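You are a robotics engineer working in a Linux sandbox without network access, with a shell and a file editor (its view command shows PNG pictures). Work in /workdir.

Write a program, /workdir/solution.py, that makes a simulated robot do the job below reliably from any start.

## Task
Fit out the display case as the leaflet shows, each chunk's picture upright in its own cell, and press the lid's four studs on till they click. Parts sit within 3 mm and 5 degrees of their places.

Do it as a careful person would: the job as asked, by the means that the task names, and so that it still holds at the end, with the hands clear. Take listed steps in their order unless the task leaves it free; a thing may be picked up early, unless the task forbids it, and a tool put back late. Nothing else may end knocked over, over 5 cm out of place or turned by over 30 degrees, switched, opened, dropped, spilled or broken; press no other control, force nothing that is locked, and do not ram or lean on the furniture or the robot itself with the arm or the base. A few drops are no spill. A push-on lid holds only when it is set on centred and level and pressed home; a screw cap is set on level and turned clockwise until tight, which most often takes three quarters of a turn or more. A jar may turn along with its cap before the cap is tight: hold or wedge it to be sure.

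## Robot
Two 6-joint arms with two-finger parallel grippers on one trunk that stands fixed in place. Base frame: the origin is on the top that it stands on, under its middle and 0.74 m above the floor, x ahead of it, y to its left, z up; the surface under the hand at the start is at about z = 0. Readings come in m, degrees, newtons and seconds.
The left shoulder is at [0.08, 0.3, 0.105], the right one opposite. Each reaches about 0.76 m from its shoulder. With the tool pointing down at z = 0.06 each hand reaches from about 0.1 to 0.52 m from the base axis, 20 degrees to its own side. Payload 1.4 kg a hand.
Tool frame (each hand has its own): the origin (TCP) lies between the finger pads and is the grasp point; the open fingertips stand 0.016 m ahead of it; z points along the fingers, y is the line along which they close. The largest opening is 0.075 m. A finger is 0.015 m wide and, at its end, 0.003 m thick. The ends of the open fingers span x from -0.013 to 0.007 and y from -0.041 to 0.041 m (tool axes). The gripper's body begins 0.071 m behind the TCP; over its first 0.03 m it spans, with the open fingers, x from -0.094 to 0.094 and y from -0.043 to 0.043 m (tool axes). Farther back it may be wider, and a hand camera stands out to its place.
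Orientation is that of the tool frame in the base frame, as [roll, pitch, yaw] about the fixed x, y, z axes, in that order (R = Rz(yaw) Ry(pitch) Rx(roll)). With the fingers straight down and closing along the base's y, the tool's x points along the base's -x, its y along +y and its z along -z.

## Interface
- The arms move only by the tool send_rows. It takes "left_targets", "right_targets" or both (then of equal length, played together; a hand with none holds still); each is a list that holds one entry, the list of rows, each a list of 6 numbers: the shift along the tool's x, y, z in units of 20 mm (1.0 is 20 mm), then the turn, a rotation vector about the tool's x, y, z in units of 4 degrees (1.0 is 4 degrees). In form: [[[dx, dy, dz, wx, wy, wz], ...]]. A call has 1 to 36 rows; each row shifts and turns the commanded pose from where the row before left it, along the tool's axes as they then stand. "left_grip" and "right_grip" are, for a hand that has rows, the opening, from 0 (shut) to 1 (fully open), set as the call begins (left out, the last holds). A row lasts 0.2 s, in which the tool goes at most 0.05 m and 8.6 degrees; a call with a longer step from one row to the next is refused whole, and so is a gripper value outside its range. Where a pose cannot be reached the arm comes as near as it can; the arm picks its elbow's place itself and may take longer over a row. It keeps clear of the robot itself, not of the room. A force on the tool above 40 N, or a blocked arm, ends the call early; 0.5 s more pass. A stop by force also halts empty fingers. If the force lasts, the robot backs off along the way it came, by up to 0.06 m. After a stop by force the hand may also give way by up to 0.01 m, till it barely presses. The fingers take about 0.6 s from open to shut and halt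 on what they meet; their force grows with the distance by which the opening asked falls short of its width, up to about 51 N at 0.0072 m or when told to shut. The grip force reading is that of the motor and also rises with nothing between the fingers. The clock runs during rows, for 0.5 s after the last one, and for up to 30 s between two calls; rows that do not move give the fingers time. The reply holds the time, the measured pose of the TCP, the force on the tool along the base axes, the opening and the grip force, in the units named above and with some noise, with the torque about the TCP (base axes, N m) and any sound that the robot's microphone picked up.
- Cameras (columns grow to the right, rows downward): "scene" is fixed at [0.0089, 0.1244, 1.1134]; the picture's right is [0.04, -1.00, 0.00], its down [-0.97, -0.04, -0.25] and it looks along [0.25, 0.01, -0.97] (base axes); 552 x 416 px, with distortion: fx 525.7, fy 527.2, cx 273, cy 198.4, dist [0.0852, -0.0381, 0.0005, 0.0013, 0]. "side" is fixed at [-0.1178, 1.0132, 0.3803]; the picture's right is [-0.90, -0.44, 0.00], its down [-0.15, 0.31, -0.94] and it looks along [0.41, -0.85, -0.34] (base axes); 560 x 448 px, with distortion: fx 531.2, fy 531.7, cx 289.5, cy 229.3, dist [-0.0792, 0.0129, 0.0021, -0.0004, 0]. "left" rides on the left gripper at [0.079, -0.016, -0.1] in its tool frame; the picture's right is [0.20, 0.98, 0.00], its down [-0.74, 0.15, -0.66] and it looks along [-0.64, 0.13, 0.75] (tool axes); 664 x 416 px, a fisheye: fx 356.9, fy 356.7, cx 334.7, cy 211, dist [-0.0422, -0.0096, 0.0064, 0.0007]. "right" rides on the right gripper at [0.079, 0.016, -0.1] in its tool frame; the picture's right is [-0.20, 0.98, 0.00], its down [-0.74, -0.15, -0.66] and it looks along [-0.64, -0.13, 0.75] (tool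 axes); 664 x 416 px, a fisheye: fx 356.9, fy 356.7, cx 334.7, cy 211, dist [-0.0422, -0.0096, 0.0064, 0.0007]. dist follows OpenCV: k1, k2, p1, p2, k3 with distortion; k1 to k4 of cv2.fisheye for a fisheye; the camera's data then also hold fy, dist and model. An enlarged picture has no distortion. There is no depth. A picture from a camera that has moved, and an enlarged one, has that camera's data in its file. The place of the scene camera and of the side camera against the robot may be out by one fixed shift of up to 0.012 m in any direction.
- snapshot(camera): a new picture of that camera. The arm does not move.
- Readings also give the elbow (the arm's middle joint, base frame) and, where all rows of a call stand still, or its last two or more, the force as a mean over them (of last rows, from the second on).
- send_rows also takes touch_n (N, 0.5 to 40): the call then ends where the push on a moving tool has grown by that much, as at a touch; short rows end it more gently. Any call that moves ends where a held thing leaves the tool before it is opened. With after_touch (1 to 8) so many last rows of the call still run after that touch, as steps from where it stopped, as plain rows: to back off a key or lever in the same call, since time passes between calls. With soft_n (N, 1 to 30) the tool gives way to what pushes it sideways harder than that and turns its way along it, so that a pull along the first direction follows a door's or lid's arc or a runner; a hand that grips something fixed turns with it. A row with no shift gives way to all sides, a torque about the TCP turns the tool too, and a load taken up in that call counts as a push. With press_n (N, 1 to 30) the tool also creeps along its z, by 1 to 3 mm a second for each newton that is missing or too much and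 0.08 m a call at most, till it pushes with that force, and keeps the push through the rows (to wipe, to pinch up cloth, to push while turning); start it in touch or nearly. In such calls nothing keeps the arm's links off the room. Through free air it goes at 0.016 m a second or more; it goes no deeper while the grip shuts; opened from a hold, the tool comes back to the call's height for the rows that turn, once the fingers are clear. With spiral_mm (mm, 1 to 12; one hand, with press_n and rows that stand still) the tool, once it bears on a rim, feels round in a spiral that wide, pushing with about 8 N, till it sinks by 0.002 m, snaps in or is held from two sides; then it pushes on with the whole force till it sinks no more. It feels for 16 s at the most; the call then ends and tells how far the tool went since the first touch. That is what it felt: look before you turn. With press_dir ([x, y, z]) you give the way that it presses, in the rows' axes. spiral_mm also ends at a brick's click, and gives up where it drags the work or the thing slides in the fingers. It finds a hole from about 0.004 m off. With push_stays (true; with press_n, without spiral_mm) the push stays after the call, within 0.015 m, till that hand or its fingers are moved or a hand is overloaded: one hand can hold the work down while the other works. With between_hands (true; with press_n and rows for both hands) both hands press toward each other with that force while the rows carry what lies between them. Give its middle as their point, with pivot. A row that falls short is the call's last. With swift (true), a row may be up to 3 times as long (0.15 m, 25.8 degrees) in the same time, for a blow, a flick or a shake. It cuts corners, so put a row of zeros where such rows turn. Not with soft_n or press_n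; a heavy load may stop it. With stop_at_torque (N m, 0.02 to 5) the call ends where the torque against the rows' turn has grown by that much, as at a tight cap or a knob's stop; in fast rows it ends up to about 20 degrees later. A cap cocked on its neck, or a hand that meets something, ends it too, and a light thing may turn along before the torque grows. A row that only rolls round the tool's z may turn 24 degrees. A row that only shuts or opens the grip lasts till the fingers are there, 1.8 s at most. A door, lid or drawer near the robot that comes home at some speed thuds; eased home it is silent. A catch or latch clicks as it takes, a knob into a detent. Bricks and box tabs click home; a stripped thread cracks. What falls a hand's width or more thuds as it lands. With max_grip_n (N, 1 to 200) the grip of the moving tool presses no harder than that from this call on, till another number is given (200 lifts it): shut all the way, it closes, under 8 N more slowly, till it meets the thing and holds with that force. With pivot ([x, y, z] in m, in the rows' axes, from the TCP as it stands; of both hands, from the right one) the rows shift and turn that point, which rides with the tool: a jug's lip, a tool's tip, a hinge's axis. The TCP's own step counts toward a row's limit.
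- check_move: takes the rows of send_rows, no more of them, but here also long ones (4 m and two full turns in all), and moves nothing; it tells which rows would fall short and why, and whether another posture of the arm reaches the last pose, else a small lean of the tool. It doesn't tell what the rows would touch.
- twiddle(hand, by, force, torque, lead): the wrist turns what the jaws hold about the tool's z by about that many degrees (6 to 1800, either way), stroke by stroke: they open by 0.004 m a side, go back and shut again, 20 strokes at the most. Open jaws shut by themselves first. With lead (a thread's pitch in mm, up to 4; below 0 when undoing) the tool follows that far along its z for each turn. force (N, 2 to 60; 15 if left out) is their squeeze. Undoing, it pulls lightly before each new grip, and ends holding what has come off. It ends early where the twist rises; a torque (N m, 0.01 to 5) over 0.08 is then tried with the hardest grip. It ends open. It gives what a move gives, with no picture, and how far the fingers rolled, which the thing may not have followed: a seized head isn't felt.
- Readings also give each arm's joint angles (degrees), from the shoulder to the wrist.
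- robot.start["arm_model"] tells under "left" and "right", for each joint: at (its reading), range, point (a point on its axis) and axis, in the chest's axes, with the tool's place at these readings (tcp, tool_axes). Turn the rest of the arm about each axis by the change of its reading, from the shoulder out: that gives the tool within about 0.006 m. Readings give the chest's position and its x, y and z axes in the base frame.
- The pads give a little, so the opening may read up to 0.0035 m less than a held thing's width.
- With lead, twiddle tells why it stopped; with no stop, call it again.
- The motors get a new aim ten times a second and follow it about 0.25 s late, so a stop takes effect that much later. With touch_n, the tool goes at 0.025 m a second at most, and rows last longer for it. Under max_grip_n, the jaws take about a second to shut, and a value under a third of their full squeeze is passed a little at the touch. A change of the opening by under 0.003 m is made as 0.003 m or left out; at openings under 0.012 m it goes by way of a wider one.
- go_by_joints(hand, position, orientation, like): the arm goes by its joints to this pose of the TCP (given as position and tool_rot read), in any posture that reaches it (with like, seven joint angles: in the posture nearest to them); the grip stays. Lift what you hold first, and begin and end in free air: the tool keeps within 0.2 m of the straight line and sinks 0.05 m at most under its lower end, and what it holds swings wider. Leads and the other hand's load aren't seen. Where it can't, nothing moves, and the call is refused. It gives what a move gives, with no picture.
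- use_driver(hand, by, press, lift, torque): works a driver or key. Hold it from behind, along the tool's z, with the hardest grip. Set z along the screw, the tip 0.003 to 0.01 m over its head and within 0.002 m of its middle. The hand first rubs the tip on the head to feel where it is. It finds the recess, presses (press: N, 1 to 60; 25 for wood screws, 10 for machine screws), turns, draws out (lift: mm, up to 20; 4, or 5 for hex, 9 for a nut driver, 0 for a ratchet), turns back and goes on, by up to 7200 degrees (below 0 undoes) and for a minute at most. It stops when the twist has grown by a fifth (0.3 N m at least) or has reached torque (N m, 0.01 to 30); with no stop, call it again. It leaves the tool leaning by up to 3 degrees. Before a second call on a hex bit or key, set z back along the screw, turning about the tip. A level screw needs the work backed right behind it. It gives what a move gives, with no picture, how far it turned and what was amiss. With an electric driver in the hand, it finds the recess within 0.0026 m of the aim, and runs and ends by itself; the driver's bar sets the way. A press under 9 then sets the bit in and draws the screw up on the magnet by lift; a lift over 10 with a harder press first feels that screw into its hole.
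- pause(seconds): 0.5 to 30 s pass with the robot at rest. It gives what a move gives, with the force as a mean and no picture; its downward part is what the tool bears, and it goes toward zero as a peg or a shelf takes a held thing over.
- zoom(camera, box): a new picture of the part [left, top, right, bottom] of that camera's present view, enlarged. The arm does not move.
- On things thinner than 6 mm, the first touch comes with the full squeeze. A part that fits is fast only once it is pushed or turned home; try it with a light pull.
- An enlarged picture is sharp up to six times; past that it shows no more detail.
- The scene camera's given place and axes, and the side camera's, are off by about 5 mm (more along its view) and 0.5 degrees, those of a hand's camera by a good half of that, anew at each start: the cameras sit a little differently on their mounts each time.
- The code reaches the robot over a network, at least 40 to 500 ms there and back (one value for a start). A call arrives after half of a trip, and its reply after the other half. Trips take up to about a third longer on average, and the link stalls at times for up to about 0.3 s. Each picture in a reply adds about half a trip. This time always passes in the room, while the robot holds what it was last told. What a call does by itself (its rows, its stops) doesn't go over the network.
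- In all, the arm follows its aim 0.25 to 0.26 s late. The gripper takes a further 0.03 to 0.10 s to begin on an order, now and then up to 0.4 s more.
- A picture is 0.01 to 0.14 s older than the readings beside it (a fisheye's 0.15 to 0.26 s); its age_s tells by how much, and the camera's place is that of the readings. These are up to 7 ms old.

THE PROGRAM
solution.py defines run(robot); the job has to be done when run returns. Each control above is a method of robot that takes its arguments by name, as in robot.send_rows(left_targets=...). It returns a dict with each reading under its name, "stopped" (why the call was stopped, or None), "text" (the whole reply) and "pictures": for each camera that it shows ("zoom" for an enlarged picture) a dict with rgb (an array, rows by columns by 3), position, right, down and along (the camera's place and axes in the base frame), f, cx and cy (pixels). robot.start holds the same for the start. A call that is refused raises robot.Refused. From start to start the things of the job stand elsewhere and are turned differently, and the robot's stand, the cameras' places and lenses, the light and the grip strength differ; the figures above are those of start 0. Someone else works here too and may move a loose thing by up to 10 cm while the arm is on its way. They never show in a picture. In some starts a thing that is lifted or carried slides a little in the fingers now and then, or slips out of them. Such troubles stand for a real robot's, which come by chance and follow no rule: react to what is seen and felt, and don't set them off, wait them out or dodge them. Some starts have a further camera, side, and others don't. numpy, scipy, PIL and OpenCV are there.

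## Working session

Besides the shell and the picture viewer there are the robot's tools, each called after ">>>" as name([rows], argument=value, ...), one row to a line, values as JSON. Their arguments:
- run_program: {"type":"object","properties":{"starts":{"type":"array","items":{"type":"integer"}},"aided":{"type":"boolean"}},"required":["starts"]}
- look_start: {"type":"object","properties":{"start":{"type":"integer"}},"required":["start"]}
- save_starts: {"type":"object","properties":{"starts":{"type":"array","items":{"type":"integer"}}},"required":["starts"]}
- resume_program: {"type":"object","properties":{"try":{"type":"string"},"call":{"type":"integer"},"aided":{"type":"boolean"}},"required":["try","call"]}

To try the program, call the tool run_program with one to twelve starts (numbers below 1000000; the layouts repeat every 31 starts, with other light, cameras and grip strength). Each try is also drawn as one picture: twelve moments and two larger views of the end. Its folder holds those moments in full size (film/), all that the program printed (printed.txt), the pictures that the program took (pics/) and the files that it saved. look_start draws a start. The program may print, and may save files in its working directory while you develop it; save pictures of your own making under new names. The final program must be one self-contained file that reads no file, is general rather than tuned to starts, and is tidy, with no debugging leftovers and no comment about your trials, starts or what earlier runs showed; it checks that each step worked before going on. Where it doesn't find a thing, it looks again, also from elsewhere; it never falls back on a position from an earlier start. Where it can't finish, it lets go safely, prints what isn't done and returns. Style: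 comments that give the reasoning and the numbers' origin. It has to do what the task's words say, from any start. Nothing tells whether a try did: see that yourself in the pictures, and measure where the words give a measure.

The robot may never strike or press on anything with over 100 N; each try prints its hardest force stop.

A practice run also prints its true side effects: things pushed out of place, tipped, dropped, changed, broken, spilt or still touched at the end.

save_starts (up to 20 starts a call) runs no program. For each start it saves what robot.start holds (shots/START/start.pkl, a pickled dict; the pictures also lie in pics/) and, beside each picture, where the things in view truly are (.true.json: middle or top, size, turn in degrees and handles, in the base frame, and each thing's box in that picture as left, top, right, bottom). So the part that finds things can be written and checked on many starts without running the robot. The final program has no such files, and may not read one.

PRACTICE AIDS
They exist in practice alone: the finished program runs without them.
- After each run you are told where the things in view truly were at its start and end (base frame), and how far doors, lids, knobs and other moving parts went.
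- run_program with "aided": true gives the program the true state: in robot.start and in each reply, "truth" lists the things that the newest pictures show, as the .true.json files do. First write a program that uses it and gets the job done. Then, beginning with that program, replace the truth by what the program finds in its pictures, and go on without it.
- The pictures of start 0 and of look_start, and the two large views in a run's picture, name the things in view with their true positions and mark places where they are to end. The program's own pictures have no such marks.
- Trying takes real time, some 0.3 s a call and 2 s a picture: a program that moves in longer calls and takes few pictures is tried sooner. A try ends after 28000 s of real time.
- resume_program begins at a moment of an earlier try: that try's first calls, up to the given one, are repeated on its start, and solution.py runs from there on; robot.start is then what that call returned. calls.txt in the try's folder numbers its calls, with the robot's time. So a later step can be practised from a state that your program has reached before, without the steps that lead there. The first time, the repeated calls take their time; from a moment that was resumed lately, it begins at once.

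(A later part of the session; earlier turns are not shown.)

```bash
cd /workdir && for d in runs/052_* runs/053_*; do sed -n '/plan lid/,$p' $d/log.txt | grep -v "fit#\|in hand\|JOLT\|surprise" | sed 's/\[ */[ /g' | awk '{if($3=="send"){match($0,/F \[[^]]*\]/); split(substr($0,RSTART+3,RLENGTH-4),F,","); f0=f; f=F[3]; rows=$5} if($3=="shallow"&&rows==36){printf "\n%.1f F %.1f>%.1f tilt %.1f %.1f:",$7,f0,f,$8,$9; on=1} else if($3=="shallow")on=0; if(on&&$3=="pressed"&&rows==7)printf " p%.0f",$7; if(on&&$3=="after")printf " a%.0f",$8}'; done | sort -n | awk 'NF' | paste - - -
```

```text
4.2 F -1.8>-1.8 tilt 0.1 0.2: p0 a0	4.8 F -2.1>-2.7 tilt 0.2 -0.5: p-1 a-1	4.9 F -1.5>-3.2 tilt -0.1 0.0: a-0
5.0 F -2.1>-2.2 tilt 0.1 0.2: a0	5.1 F -2.1>-2.5 tilt -0.1 0.1: a-1	5.2 F -1.8>-2.5 tilt 0.2 0.1: p-0 a-0
5.2 F -1.9>-2.4 tilt 0.1 0.1: p0 a0	5.3 F -1.5>-2.9 tilt 0.3 0.1: p0 a-0	5.3 F -2.0>-3.2 tilt 0.2 -0.1: p-1 a-0
5.4 F -2.0>-1.6 tilt 0.2 0.1: a0	5.4 F -2.1>-3.0 tilt -0.1 -0.0: a-0	5.4 F -2.1>-4.1 tilt -0.0 -0.1: p-1 a-1
5.4 F -2.2>-1.1 tilt -0.2 0.0: p-0 a-0	5.4 F -2.2>-1.7 tilt -0.1 -0.1: p-1 a-1	5.4 F -2.5>-2.5 tilt 0.0 -0.0: p-1 a-1
5.5 F -2.0>-2.7 tilt -0.1 -0.1: p-0 a-1	5.6 F -1.6>-1.1 tilt -0.1 0.5: a-2	5.6 F -1.9>-3.3 tilt 0.1 -0.1: p-1 a-1
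5.6 F -1.9>-3.7 tilt -0.0 0.1: a-1	5.7 F -1.7>-2.1 tilt 0.1 0.3: p-1 a-1	5.7 F -1.9>-3.6 tilt 0.0 0.2: a-0
5.7 F -2.0>-2.2 tilt -0.1 0.2: p-1 a-1	5.8 F -1.8>-3.7 tilt -0.0 0.2: a0	5.8 F -1.9>-1.5 tilt 0.0 0.2: a-1
5.8 F -1.9>-1.8 tilt -0.1 -0.1: p0 a0	5.8 F -2.0>-1.4 tilt -0.0 -0.1: p0 a0	5.8 F -2.1>-2.2 tilt 0.1 0.2: p-1 a-1
5.8 F -2.1>-2.7 tilt -0.2 0.0: p0 a0	5.9 F -1.6>-3.5 tilt 0.1 0.1: a-0	5.9 F -1.9>-2.2 tilt 0.2 -0.0: p-0 a0
6.0 F -1.8>-2.8 tilt 0.3 -0.0: a-0	6.0 F -1.9>-2.2 tilt -0.1 0.0: p-0 a0	6.0 F -1.9>-3.3 tilt -0.1 0.0: p-0 a-0
6.0 F -2.1>-2.6 tilt -0.1 0.0: p-1 a-1	6.0 F -2.5>-2.9 tilt 0.1 0.3: p-1 a-1	6.1 F -1.6>-2.3 tilt -0.1 0.1: a-0
6.1 F -2.1>-2.5 tilt -0.2 0.0: p1 a-1	6.2 F -1.9>-3.0 tilt 0.1 -0.1: p-1 a-1	6.2 F -2.9>-2.0 tilt -0.4 -0.1: p-1 a-1
6.3 F -1.8>-2.9 tilt -0.0 -0.1: a-1	6.3 F -2.1>-2.9 tilt 0.1 0.2: p-1 a-0	6.3 F -2.4>-2.8 tilt 0.1 -0.1: p-1 a-1
6.4 F -1.7>-3.1 tilt -0.0 0.0: p-0 a-0	6.4 F -1.9>-4.4 tilt 0.2 -0.0: a-0	6.5 F -1.5>-1.8 tilt -0.0 -0.0: p-1 a-1
6.5 F -2.1>-2.6 tilt -0.1 -0.1: p0 a0	6.7 F -1.8>-2.5 tilt -0.3 -0.0: p-0 a-0	6.8 F -3.3>-1.4 tilt 0.0 0.1: a0
6.9 F -2.0>-3.1 tilt 0.0 -0.1: p-0 a-0	6.9 F -2.5>-2.6 tilt -0.1 0.0: p-0 a-0	7.2 F -1.9>-3.2 tilt -0.0 0.1: a0
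7.3 F -1.6>-2.0 tilt 0.1 -0.0: a-0	7.6 F -1.8>2.0 tilt -0.1 -0.2: p7 a-0	7.8 F -2.4>-2.9 tilt -0.1 -0.1: a-0
8.4 F -2.8>-1.4 tilt 0.0 0.0: a0	8.9 F -2.1>3.5 tilt -0.3 0.1: a5	9.6 F -2.4>4.5 tilt -0.6 -0.2: a10
10.2 F -1.9>10.0 tilt -0.4 0.1: a10		
```

```bash
cd /workdir && ls && wc -l src/* && cat build.sh && cat ed.py
```

```text
__pycache__
batch.py
build.sh
c1.py
c2.py
c3.py
c4.py
c5.py
cal1.py
cal2.py
cal3.py
cal4.py
cal5.py
cal6.py
cal7.py
cal8.py
cal9.py
calib.py
ch.py
ch2.py
cmp.py
cn.sh
crop.py
dev.py
ed.py
ev.sh
exp
f0.py
f1.py
f2.py
f3.py
f4.py
fake.py
fits.py
g1.py
g2.py
g3.py
jolt.py
jolt2.py
k1.py
k2.py
k3.py
k4.py
k5.py
k6.py
k7.py
k8.py
k9.py
l1.py
l2.py
l3.py
l4.py
l5.py
l6.py
lg.sh
m1.py
m2.py
mont.py
ortho.py
pics
q.py
q2.py
q3.py
q4.py
q5.py
q6.py
q7.py
q8.py
q9.py
refit.py
reg.pkl
reg.py
resume.json
runs
shots
sm.sh
sol_e5_039.py
solution.py
src
src_bak24
src_bak32
src_bak39
src_bak43
src_bak52
st.py
start0
stiff.py
studfit.py
t1.py
t2.py
t3.py
t4.py
t5.py
t6.py
t7.py
t8.py
t9.py
tab.py
th.py
v
why.py
     9 src/00_head.py
   105 src/10_geom.py
    83 src/20_picture.py
   216 src/30_shapes.py
   273 src/40_models.py
   170 src/45_find.py
    55 src/50_kin.py
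    70 src/55_hand.py
    89 src/60_belief.py
   204 src/65_arm.py
   462 src/70_room.py
   231 src/80_parts.py
   787 src/90_job.py
  2754 total
#!/bin/bash
# build.sh final | exp-name
cd /workdir
if [ "$1" = final ]; then cat src/*.py | grep -v '^ *trace(' > ${2:-solution.py}; python -m py_compile ${2:-solution.py}
else cat src/*.py exp/trace.py exp/$1.py > solution.py; python -m py_compile solution.py; fi
def sub(p,*pairs):
    p='/workdir/src/'+p if '/' not in p else p
    import glob; p=glob.glob(p+'*')[0]; s=open(p).read()
    for a,b in zip(pairs[::2],pairs[1::2]):
        assert s.count(a)==1,(s.count(a),a)
        s=s.replace(a,b)
    open(p,'w').write(s)
```

```bash
cd /workdir && cat src/65_arm.py src/80_parts.py
```

```text
# ---------------------------------------------------------------- moving an arm

CARRY_HEIGHT = 0.105        # of the tool: a held part then passes 2 cm or more over the case and its lid


class Setback(Exception):
    """A step did not go as planned."""


def over(T, rise):
    """Where the tool waits before it goes to T: straight up by rise, then back along its own axis."""
    back = np.maximum(CARRY_HEIGHT - T[..., 2, 3] - rise, 0.015)
    result = T.copy()
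    result[..., :3, 3] += rise * UP - back[..., None] * T[..., :3, 2]
    return result


class Arm:
    """Takes true poses and sends the commands that lead there. The true joint angles are the read
    ones plus a fixed offset, a sag in step with the joint's load, and the gears' play."""

    OFFSET_SD = np.array([1.2, 1.2, 1.2, 1.5, 2.0, 2.0]) * DEG
    SAG, SAG_SD = np.array([0, 0.04, 0.3, 0.6, 0.5, 0]) * DEG, np.array([0, 0.08, 0.15, 0.3, 0.4, 0]) * DEG   # per N m
    PLAY_SD = np.array([0.12, 0.05, 0.06, 0.12, 0.16, 0.13]) * DEG
    ROW = np.repeat([0.02, 4 * DEG], 3)         # the units of send_rows

    def __init__(self, robot, side, belief):
        self.robot, self.side, self.belief = robot, side, belief
        self.error = np.array([np.zeros(6), self.SAG, np.zeros(6)])
        belief.admit(self, np.diag(np.r_[self.OFFSET_SD, self.SAG_SD, self.PLAY_SD] ** 2))
        self.camera = Frame(belief, self, MOUNTS[side], spread([1.5 * MM, 1.5 * MM, 4 * MM], 0.35 * DEG))
        self.q, self.load, self.clicks, self.shunned = None, None, 0, []
        self.take(robot.start)
        self.command = self.reading

    def take(self, reply):
        roll, pitch, yaw = np.array(reply[self.side + "_tool_rot"]) * DEG
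        self.reading = pose(reply[self.side + "_position"], about(2, yaw) @ about(1, pitch) @ about(0, roll))
        self.gap, self.bearing = reply[self.side + "_finger_gap"], reply[self.side + "_contact_force"][2]
        trace("reply", self, reply)
        heard = str(reply.get("heard"))
        self.clicks += heard.count("snap") + heard.count("click") - heard.count("pop")      # a stud pops as it comes off
        q = joints_for(self.side, self.reading, beyond=1.0)
        if self.q is not None:      # a joint that moves by more than its play may come to rest anywhere in it
            moved = np.abs(q - self.q)
            keep = np.exp(-0.02 - moved / (0.5 * DEG))
            self.error[2] *= keep
            drift = (0.08 * DEG) ** 2 * moved
            self.belief.loosen(self, np.diag(np.r_[drift, np.zeros(6), (1 - keep ** 2) * self.PLAY_SD ** 2]),
                               np.r_[np.ones(12), keep])
        self.q = q

    def has_lost_load(self):
        return self.load is not None and self.gap < self.load.lie.width[0] - 2 * MM

    def loosen(self, angle):
        self.belief.loosen(self, np.diag(np.r_[np.full(6, angle ** 2), np.zeros(12)]))

    def loads(self, q):
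        """Gravity's torque on each joint, less that of a middling posture; the masses are rough guesses."""
        near = q + np.vstack([np.zeros(6), 1e-5 * np.eye(6)])
        height = skeleton(self.side, near)[..., 2] @ [0.65, 1.1, 0.9, 0.4]
        height += tool_pose(self.side, near)[:, 2] @ [-0.0445, 0, -0.09, 1]
        return 9.81 * (height[0] - height[1:]) / 1e-5 - [0, 7.4, 5.6, 0, 0, 0]

    def misreading(self, q):
        return self.error[0] + self.error[1] * self.loads(q) + self.error[2]

    @property
    def joints(self):
        return self.q + self.misreading(self.q)

    @property
    def T(self):
        return tool_pose(self.side, self.joints)

    def locate(self):
        T, *near = tool_pose(self.side, self.joints + np.vstack([np.zeros(6), 1e-4 * np.eye(6)]))
        each = np.array([as_six(inverse(T) @ N) for N in near]).T / 1e-4
        J = np.zeros((6, len(self.belief.cov)))
        J[:, self.span] = np.c_[each, each * self.loads(self.q), each]
        return T, J

    def correct(self, change):
        self.error += change.reshape(3, 6)

    def strain(self, T):
        """How near to its limits the arm is at these poses; infinite where it cannot get there."""
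        q = joints_for(self.side, T) - self.error[0]
        spare = np.minimum(q - LOWEST, HIGHEST - q).min(-1)
        slack = (UPPER_ARM + FOREARM) * (1 - np.cos((q[..., 2] - FOREARM_BEND) / 2))
        cost = (np.maximum([1.2 - spare / (9 * DEG), 3 - spare / DEG, 2 - slack / 0.016], 0) ** 2).sum(0)
        for posture in self.shunned:
            cost = cost + 6 * np.exp(-np.abs(q + self.error[0] - posture).max(-1) / (5 * DEG))
        return np.where((spare > 0) & (slack > 3 * MM), cost, np.inf)

    def allows(self, *poses):
        """Ask if the robot would go to those of these poses that lie near its own body, from which it keeps
        further than I do. Shun any that it would not."""
        for T in poses:
            if min(length(T[:2, 3] - place[:2]) for place in [*BASES.values(), 0 * UP]) > 0.19:
                continue
            q = joints_for(self.side, T)
            row = as_six(inverse(self.command) @ self.commands_for([q])[0]) / self.ROW
            if "no clear posture" in self.robot.check_move(**{self.side + "_targets": [[row.tolist()]]})["text"]:
                trace("refused", self.side, q / DEG)
                self.shunned.append(q)
                return False
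        return True

    def solids(self, q=None):
        """The arm as (shape, pose) pairs, to tell what it hides and what it stands in the way of."""
        q = self.joints if q is None else q
        cube = block((-1, 1), (-1, 1), (-1, 1)) @ about(2, -q[0])
        lumps = [centre + cube * radius for centre, radius in zip(*limb_balls(self.side, q))]
        limbs = [[BASES[self.side] + 0.04 * cube, lumps[3]], lumps[4:8], lumps[7:]]
        return [(Shape([(np.vstack(limb), HIDING) for limb in limbs]), np.eye(4)),
                (hand_shape(round(self.gap, 3)), tool_pose(self.side, q))]

    def send(self, commands, gap=None, **options):
        """Run through these commanded poses, one row each. Tells why the robot stopped early, if it did."""
        if gap is not None:
            options[self.side + "_grip"] = float(np.clip(gap / WIDEST, 0, 1))
        for first in range(0, len(commands), 36):
            poses = [self.command, *commands[first:first + 36]]
            rows = [(as_six(inverse(A) @ B) / self.ROW).tolist() for A, B in zip(poses, poses[1:])]
            reply = self.robot.send_rows(**{self.side + "_targets": [rows]}, **options)
            self.take(reply)
            self.command = poses[-1]
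            trace("send", self.side, len(rows), options, reply)
            if reply["stopped"] or "press_n" in options:
                self.command = self.reading
                return reply["stopped"]
        return None

    def commands_for(self, path):
        return tool_pose(self.side, np.array([q - self.misreading(q) for q in path]))

    def commands_near(self, poses):
        """Commands for true poses close by, which keep the strain that the joints are under now."""
        here, *commands = self.commands_for(joints_for(self.side, np.array([self.T, *poses]), beyond=1.0))
        return [advanced(T, apart(here, self.command)) for T in commands]

    def commands_along(self, path, step, rest=2):
        """Rows along a fine path of true joint angles, easing in and out, with some still rows at the end."""
        poses = self.commands_for(path)
        lag = apart(poses[0], self.command)
        changes = np.array([apart(A, B) for A, B in zip(poses, poses[1:])])
        effort = np.maximum(np.linalg.norm(changes[:, :3], axis=1) / step, np.linalg.norm(changes[:, 3:], axis=1) / (7 * DEG))
        effort = np.r_[0, np.cumsum(effort + 1e-9)]
        count = int(effort[-1] + 2.0)
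        pace = np.minimum(np.minimum(np.arange(count) + 1, count - np.arange(count)), 2.5)
        commands = []
        for done in np.cumsum(pace) / pace.sum():
            at = np.interp(done * effort[-1], effort, np.arange(len(poses)))
            k = min(int(at), len(changes) - 1)
            commands.append(advanced(poses[k], (at - k) * changes[k] + (1 - done) * lag))
        return commands + commands[-1:] * rest

    def straight(self, *goals):
        """Joint angles along straight lines of the tool through these poses."""
        corners = [self.T, *goals]
        poses = [advanced(A, share * apart(A, B)) for A, B in zip(corners, goals) for share in np.linspace(0, 1, 6)]
        if np.isnan(joints_for(self.side, goals[-1])).any():
            raise Setback("out of reach")
        return joints_for(self.side, np.array(poses), beyond=1.0)

    def follow(self, path, step=0.04, gap=None, free=True):
        """Go along a path that should meet nothing; free: it ends touching nothing, too."""
        stopped = self.send(self.commands_along(path, step), gap)
        short = length(apart(self.reading, self.command)[:3])
        if free or short > 0.02:
            self.command = self.reading         # from here on, steps count from where the arm came to rest
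        if stopped or short > 0.02:
            self.shunned.append(path[-1])
            raise Setback(f"the {self.side} arm was held up")

    def move(self, *goals, step=0.015, gap=None, free=True):
        self.follow(self.straight(*goals), step, gap, free)

    def withdraw(self, rise):
        """Go straight up and then back along the tool; near the arm's limits, a little inward or outward too."""
        inward = unit((BASES[self.side] - self.T[:3, 3]) * [1, 1, 0])
        aside = np.array([0, 0.015, -0.015, 0.03, -0.03, 0.05])
        goals = np.array([shifted(over(self.T, rise), far * inward) for far in aside])
        self.move(shifted(self.T, rise * UP), goals[np.argmin(self.strain(goals) + 300 * np.abs(aside))], step=0.012)

    def settle(self, goal, gap=None):
        """Go to a nearby pose exactly. Friction leaves a joint up to a third of a degree off its
        command; a shiver that dies away brings it to the middle of that band."""
        commands = self.commands_along(self.straight(goal), 0.015, rest=0)
        q = joints_for(self.side, commands[-1])
        swing = np.linspace(0.6, 0.1, 10) * (-1) ** np.arange(10) * DEG
        shiver = tool_pose(self.side, q + np.outer(swing, [1, 0.7, -1, 1, 1, 1]))
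        if self.send(commands + list(shiver) + commands[-1:] * 2, gap):
            raise Setback(f"the {self.side} arm was held up")
        self.command = self.reading

    def grip(self, gap):
        for _ in range(3):      # a stop by force halts the fingers where they are, as if they held something
            if not self.send([self.command] * 5, gap):
                break


# ---------------------------------------------------------------- the parts and the ways to hold them

HALF_TURN = standing(0, 0, np.pi)
BOTH_WAYS = [(0, 0), (180, 0)]


def grip_set(yaws, tilts, tip_height, contact=(-0.5, 10.5), offsets=(0,)):
    """Tool poses over the spot where a part lies, and a cost for each; yaws are (degrees, cost) pairs. The hand only ever
    tilts about the line along which it closes, so the pads stay upright. The pads' point contact (x, z in mm) lies over
    the part's middle, or by an offset nearer the camera; the fingers' lowest corner is at tip_height."""
    grips, costs = [], []
    for (yaw, cost), tilt, offset in itertools.product(yaws, tilts, offsets):
        R = about(1, np.pi - tilt * DEG)
        lowest = min((R @ [x, 0, 15.5])[2] for x in (FINGER_EDGE, -5.5))
        place = np.array([-offset - (R @ [contact[0], 0, contact[1]])[0], 0, tip_height - lowest]) * MM
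        grips.append(standing(0, 0, yaw * DEG) @ pose(place, R))
        costs.append(cost + (tilt / 22) ** 2 + abs(abs(offset) - abs(offsets[0])) / 50)
    return np.array(grips), np.array(costs)


def taking_over(held, grips):
    """The cost of each of these grips, on a part that the other hand holds with the grip held, for being near that hand."""
    balls = hand_balls("left", 0.03)
    points = balls[:, :3] @ grips[:, :3, :3].transpose(0, 2, 1) + grips[:, None, :3, 3]
    room = (hand_shape(0.044).clearance(held, points) - balls[:, 3]).min(1)
    return np.where(room > 8 * MM, 2 * np.maximum(1 - room / 0.03, 0), np.inf)


class Lie:
    """A way in which a part may lie: turned by R and showing this shape. grips are tool poses in the part's frame,
    width is the range of what the fingers then close on, and opening what they come with."""

    def __init__(self, shape, width, opening, grips, costs, R=np.eye(3)):
        self.shape, self.width, self.opening, self.costs, self.T = shape, width, opening, costs, shape.resting(R)
        self.grips = inverse(self.T) @ grips


class Tipped(Lie):
    """A round part on its side (90 degrees), on its bevel (135) or on its head (180)."""

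    def __init__(self, shape, angle, width, opening):
        R, yaws = about(1, angle * DEG), [(yaw, 0) for yaw in range(0, 360, 30 if angle == 180 else 180)]
        tip_height = carry(shape.resting(R), shape.middle)[2] / MM - 6.2
        super().__init__(shape, width, opening, *grip_set(yaws, range(-35, 56, 5), tip_height, (1, 12.5)), R)

    def every_way(self, spot):
        return [(spot @ standing(0, 0, yaw * DEG) @ self.T, self, 15 * DEG) for yaw in range(0, 360, 45)]

    def rolled(self, grip):
        """The hand can tilt over by 75 degrees without meeting the table; let go so, the part topples on to its next face."""
        ways = [self.shape.resting(self.T[:3, :3] @ turn(angle * DEG * grip[:3, 1])) for angle in (-75, 75)]
        return min(ways, key=lambda T: 2 * lean_of(T) - lean_of(T @ grip))

    def can_roll(self, grip):
        T = self.rolled(grip) @ grip
        return -36 < np.arctan2(-T[2, 0], -T[2, 2]) / DEG < 51


class Cornered(Lie):
    """An upright round part in a tight spot, from which a hand that also leans sideways can lift it into the open."""

    def __init__(self, shape, width, opening):
        plain, costs = grip_set([(yaw, 0) for yaw in range(0, 360, 15)], range(-35, 56, 5), 1.5, (-1, 11))
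        leans = np.array([0, -10, 10, -18, 18, -25, 25]) * DEG      # any more, and the upper finger misses a stud
        grips = [pose((opening / 2 + 3 * MM) * abs(np.sin(lean)) * UP, turn(np.cross(grip[:3, 1], UP) * lean)) @ grip
                 for lean in leans for grip in plain]
        super().__init__(shape, width, opening, np.array(grips), np.add.outer((leans / (15 * DEG)) ** 2, costs / 2).ravel())


class Part(Thing):
    """A thing to be fitted. seats are its allowed poses on its site, the case or a pin; depth is how far it goes straight
    down into them. gives tells how far closing fingers may shift it (mm) and turn it about each axis (degrees)."""

    symmetric, gives, tolerance = True, (1.0, 0.7, 0.7, 1.0), np.array([6, 6, 9]) * MM

    def __init__(self, name, site, seat):
        super().__init__(site.belief, name, self.upright.shape)
        self.site, self.seat, self.lie, self.fitted = site, seat, self.upright, False

    @property
    def seats(self):
        return [self.seat, self.seat @ HALF_TURN][:1 + self.symmetric]

    def homes(self):
        return [self.site.T @ self.seat] * self.handled

    def ways_to_take(self):
        """Each time a lie, an opening and a cost. Where there is little room, the fingers may come barely open."""
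        return [(self.lie, self.lie.opening, 0), (self.lie, self.lie.width[1] + MM, 3)]

    def settle_in(self, planned):
        """Closing fingers draw a part to their middle and may turn it a little."""
        self.local = shifted(self.local, [0, -carry(self.local, self.shape.middle)[1], 0])
        self.loosen(self.gives[0] * MM, np.array(self.gives[1:]) * DEG)

    def correct(self, change):
        turns = not isinstance(self.shape, Turned)      # a round part's turn is mine to choose
        super().correct(change * [1, 1, 1, 1, 1, turns])


def divider_lies(shape, tip_height, offset, flat_shape, flat_offsets):
    """A divider is held by its faces. When it lies flat it can only be taken by its edges, beside its notches."""
    by_faces = grip_set(BOTH_WAYS, range(-30, 36, 5), tip_height, offsets=[offset])
    by_edges = grip_set(BOTH_WAYS, range(-20, 21, 10), 0.6, (0.7, 13), np.outer(flat_offsets, [1, -1]).ravel())
    return Lie(shape, (3 * MM, 8 * MM), 0.02, *by_faces), Lie(flat_shape, (0.025, 0.031), 0.044, *by_edges, about(0, np.pi / 2))


class Divider(Part):
    depth, enough, pitch, vague, yaws = 0.036, 0.45, 3 * MM, 2, np.arange(0, 180, 3) * DEG

    def __init__(self, name, case, seat, rack, groove):
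        super().__init__(name, case, seat)
        self.rack, self.groove, self.reach = rack, groove, self.shape.high[0] + 0.015
        self.reset(rack, groove, spread([1.0 * MM, 0.3 * MM, 0.3 * MM], [1.0 * DEG, 0.1 * DEG, 0.2 * DEG]))

    def homes(self):
        return super().homes() + [self.rack.T @ self.groove]

    def slats(self, picture, area, half_width, level):
        stencil = functools.partial(slat_stencil, self.shape.high[0] / MM, half_width)
        return sweep(picture, stencil, level, self.reach, self.pitch, self.yaws, area)

    def guesses(self, picture, area):
        return self.slats(picture, area, 4, DIVIDER_HEIGHT)

    def fallen_spots(self, picture, area):
        return self.slats(picture, area, 13, 6 * MM)

    def lies_at(self, spot):
        return [(spot @ way @ self.flat.T, self.flat, 2 * DEG) for way in (np.eye(4), HALF_TURN)]

    def settle_in(self, planned):
        super().settle_in(planned)
        if self.lie is self.upright:        # its faces lie on the pads
            self.assume(self.parent, planned, [0.1, 0.3 * MM, 0.1], [0.5 * DEG, 1.0, 0.3 * DEG])
        else:
            self.loosen(0, [4 * DEG, DEG, DEG])


class LongDivider(Divider):
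    # Held between the middle notch and the next.
    upright, flat = divider_lies(LONG_DIVIDER, 12, -18, LONG_FLAT, (22, 48, 92, 120))


class ShortDivider(Divider):
    # Held off its middle, so that the fingers end up beside the long divider.
    upright, flat = divider_lies(SHORT_DIVIDER, 14, 27, SHORT_FLAT, (30, 15, 52))


class RoundPart(Part):
    def ways_to_take(self):
        if self.lie is self.cornered:
            self.lie = self.upright
        return super().ways_to_take() + [(self.cornered, self.cornered.opening, 3.5)] * (self.lie is self.upright)

    def fallen_spots(self, picture, area):
        return Thing.guesses(self, picture, area)

    def lies_at(self, spot):
        return [(spot, self.upright, 1.0), (spot @ self.on_head.T, self.on_head, 1.0), *self.on_side.every_way(spot)]


class ChunkPart(RoundPart):
    stencil, level, reach, pitch, enough, symmetric = staticmethod(chunk_stencil), 0.01, 0.027, 3 * MM, 0.45, False
    depth, gives, tolerance = 0.036, (1.5, 1.5, 1.5, 7.0), np.array([1.9, 1.9, 5]) * MM
    on_side, on_head = (Tipped(LUMP, angle, (0.025, 0.039), 0.054) for angle in (90, 180))
    favour = 1.0        # if its picture shows, that settles it

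    def __init__(self, colour, case, seat):
        # Its flattest sides are those above and below the picture.
        grips = grip_set(BOTH_WAYS + [(90, 0.5), (270, 0.5)], range(-30, 51, 5), 4, (-2.5, 8))
        self.upright = Lie(Chunk(colour), (0.025, 0.039), 0.052, *grips)
        self.cornered = Cornered(self.upright.shape, (0.025, 0.042), 0.046)
        super().__init__(f"{colour} chunk", case, seat)

    def guesses(self, picture, area):
        return [standing(*picture.on_level(uv, CHUNK_HEIGHT)[:2], yaw)
                for _, colour, uv, yaw in chunks_in(picture, *area.ravel()) if colour == self.upright.shape.colour]

    def fallen_spots(self, picture, area):
        """Among other things it is no lump on the mat, but its picture may show."""
        near = inverse(picture.T) @ standing(*self.T[:2, 3])
        T, _ = self.upright.shape.search(picture, near, 0.13, np.arange(0, 360, 12) * DEG)
        return [picture.T @ T] + super().fallen_spots(picture, area)

    def confirm(self, picture):
        """On its side, its outline is the same either way round; the end that faces the camera is painted or not."""
        if self.lie is self.on_side:
            near_end = CHUNK_HEIGHT * ((inverse(self.T) @ picture.T)[2, 3] > CHUNK_HEIGHT / 2)
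            tints = tint(picture.sample(picture.pixel(carry(self.T, level_grid(8, MM, near_end)))))
            if (length(tints.std((0, 1))) > 0.18) != (near_end > 0):
                self.rest_at(self.T @ pose(CHUNK_HEIGHT * UP, about(0, np.pi)), 3 * MM, 5 * DEG)


class LidPart(Part):
    stencil, level, reach, pitch, enough, depth = staticmethod(brass_stencil), 0.0135, 0.024, 2 * MM, 0.4, 0.03
    least = 60
    upright = Lie(LID, (0.017, 0.024), 0.04, *grip_set([(yaw, 0) for yaw in range(0, 360, 30)], range(-10, 41, 5), 7))

    def guesses(self, picture, area):
        for knob in super().guesses(picture, area):
            yaw, haze = lid_yaw(picture, knob[:3, 3])
            if haze > 0.2:
                yield knob @ standing(0, 0, yaw)

    fallen_spots = guesses

    def lies_at(self, spot):
        return [(spot, self.upright, 3 * DEG)]


class Stud(RoundPart):
    stencil, level, reach, pitch, enough, depth = staticmethod(brass_stencil), 0.008, 0.024, 2 * MM, 0.45, 0.02
    upright = Lie(STUD, (0.012, 0.018), 0.032, *grip_set([(yaw, 0) for yaw in range(0, 360, 15)], range(-30, 56, 5), 4))
    on_side, on_bevel, on_head = (Tipped(STUD, angle, (0.012, 0.018), 0.032) for angle in (90, 135, 180))
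    cornered = Cornered(STUD, (0.012, 0.022), 0.025)

    @property
    def seats(self):
        return [self.seat @ standing(0, 0, yaw * DEG) for yaw in range(0, 360, 15)]

    def lies_at(self, spot):
        return super().lies_at(spot) + self.on_bevel.every_way(spot)

    def could_be(self, picture, T, share, others):
        """So small an outline also fits many a corner of other things, but a stud is brassy and stands by itself."""
        brassy = brass_like(tint(picture.sample(picture.pixel(carry(T, STUD.spread_points(0.6, 4 * MM)))))).mean()
        alone = all(shape.clearance(place, carry(T, STUD.middle[None]))[0] > 0.012 for shape, place in others)
        return brassy > 0.2 and (self.handled or (alone and (picture.camera == "scene" or share > 0.75)))
```

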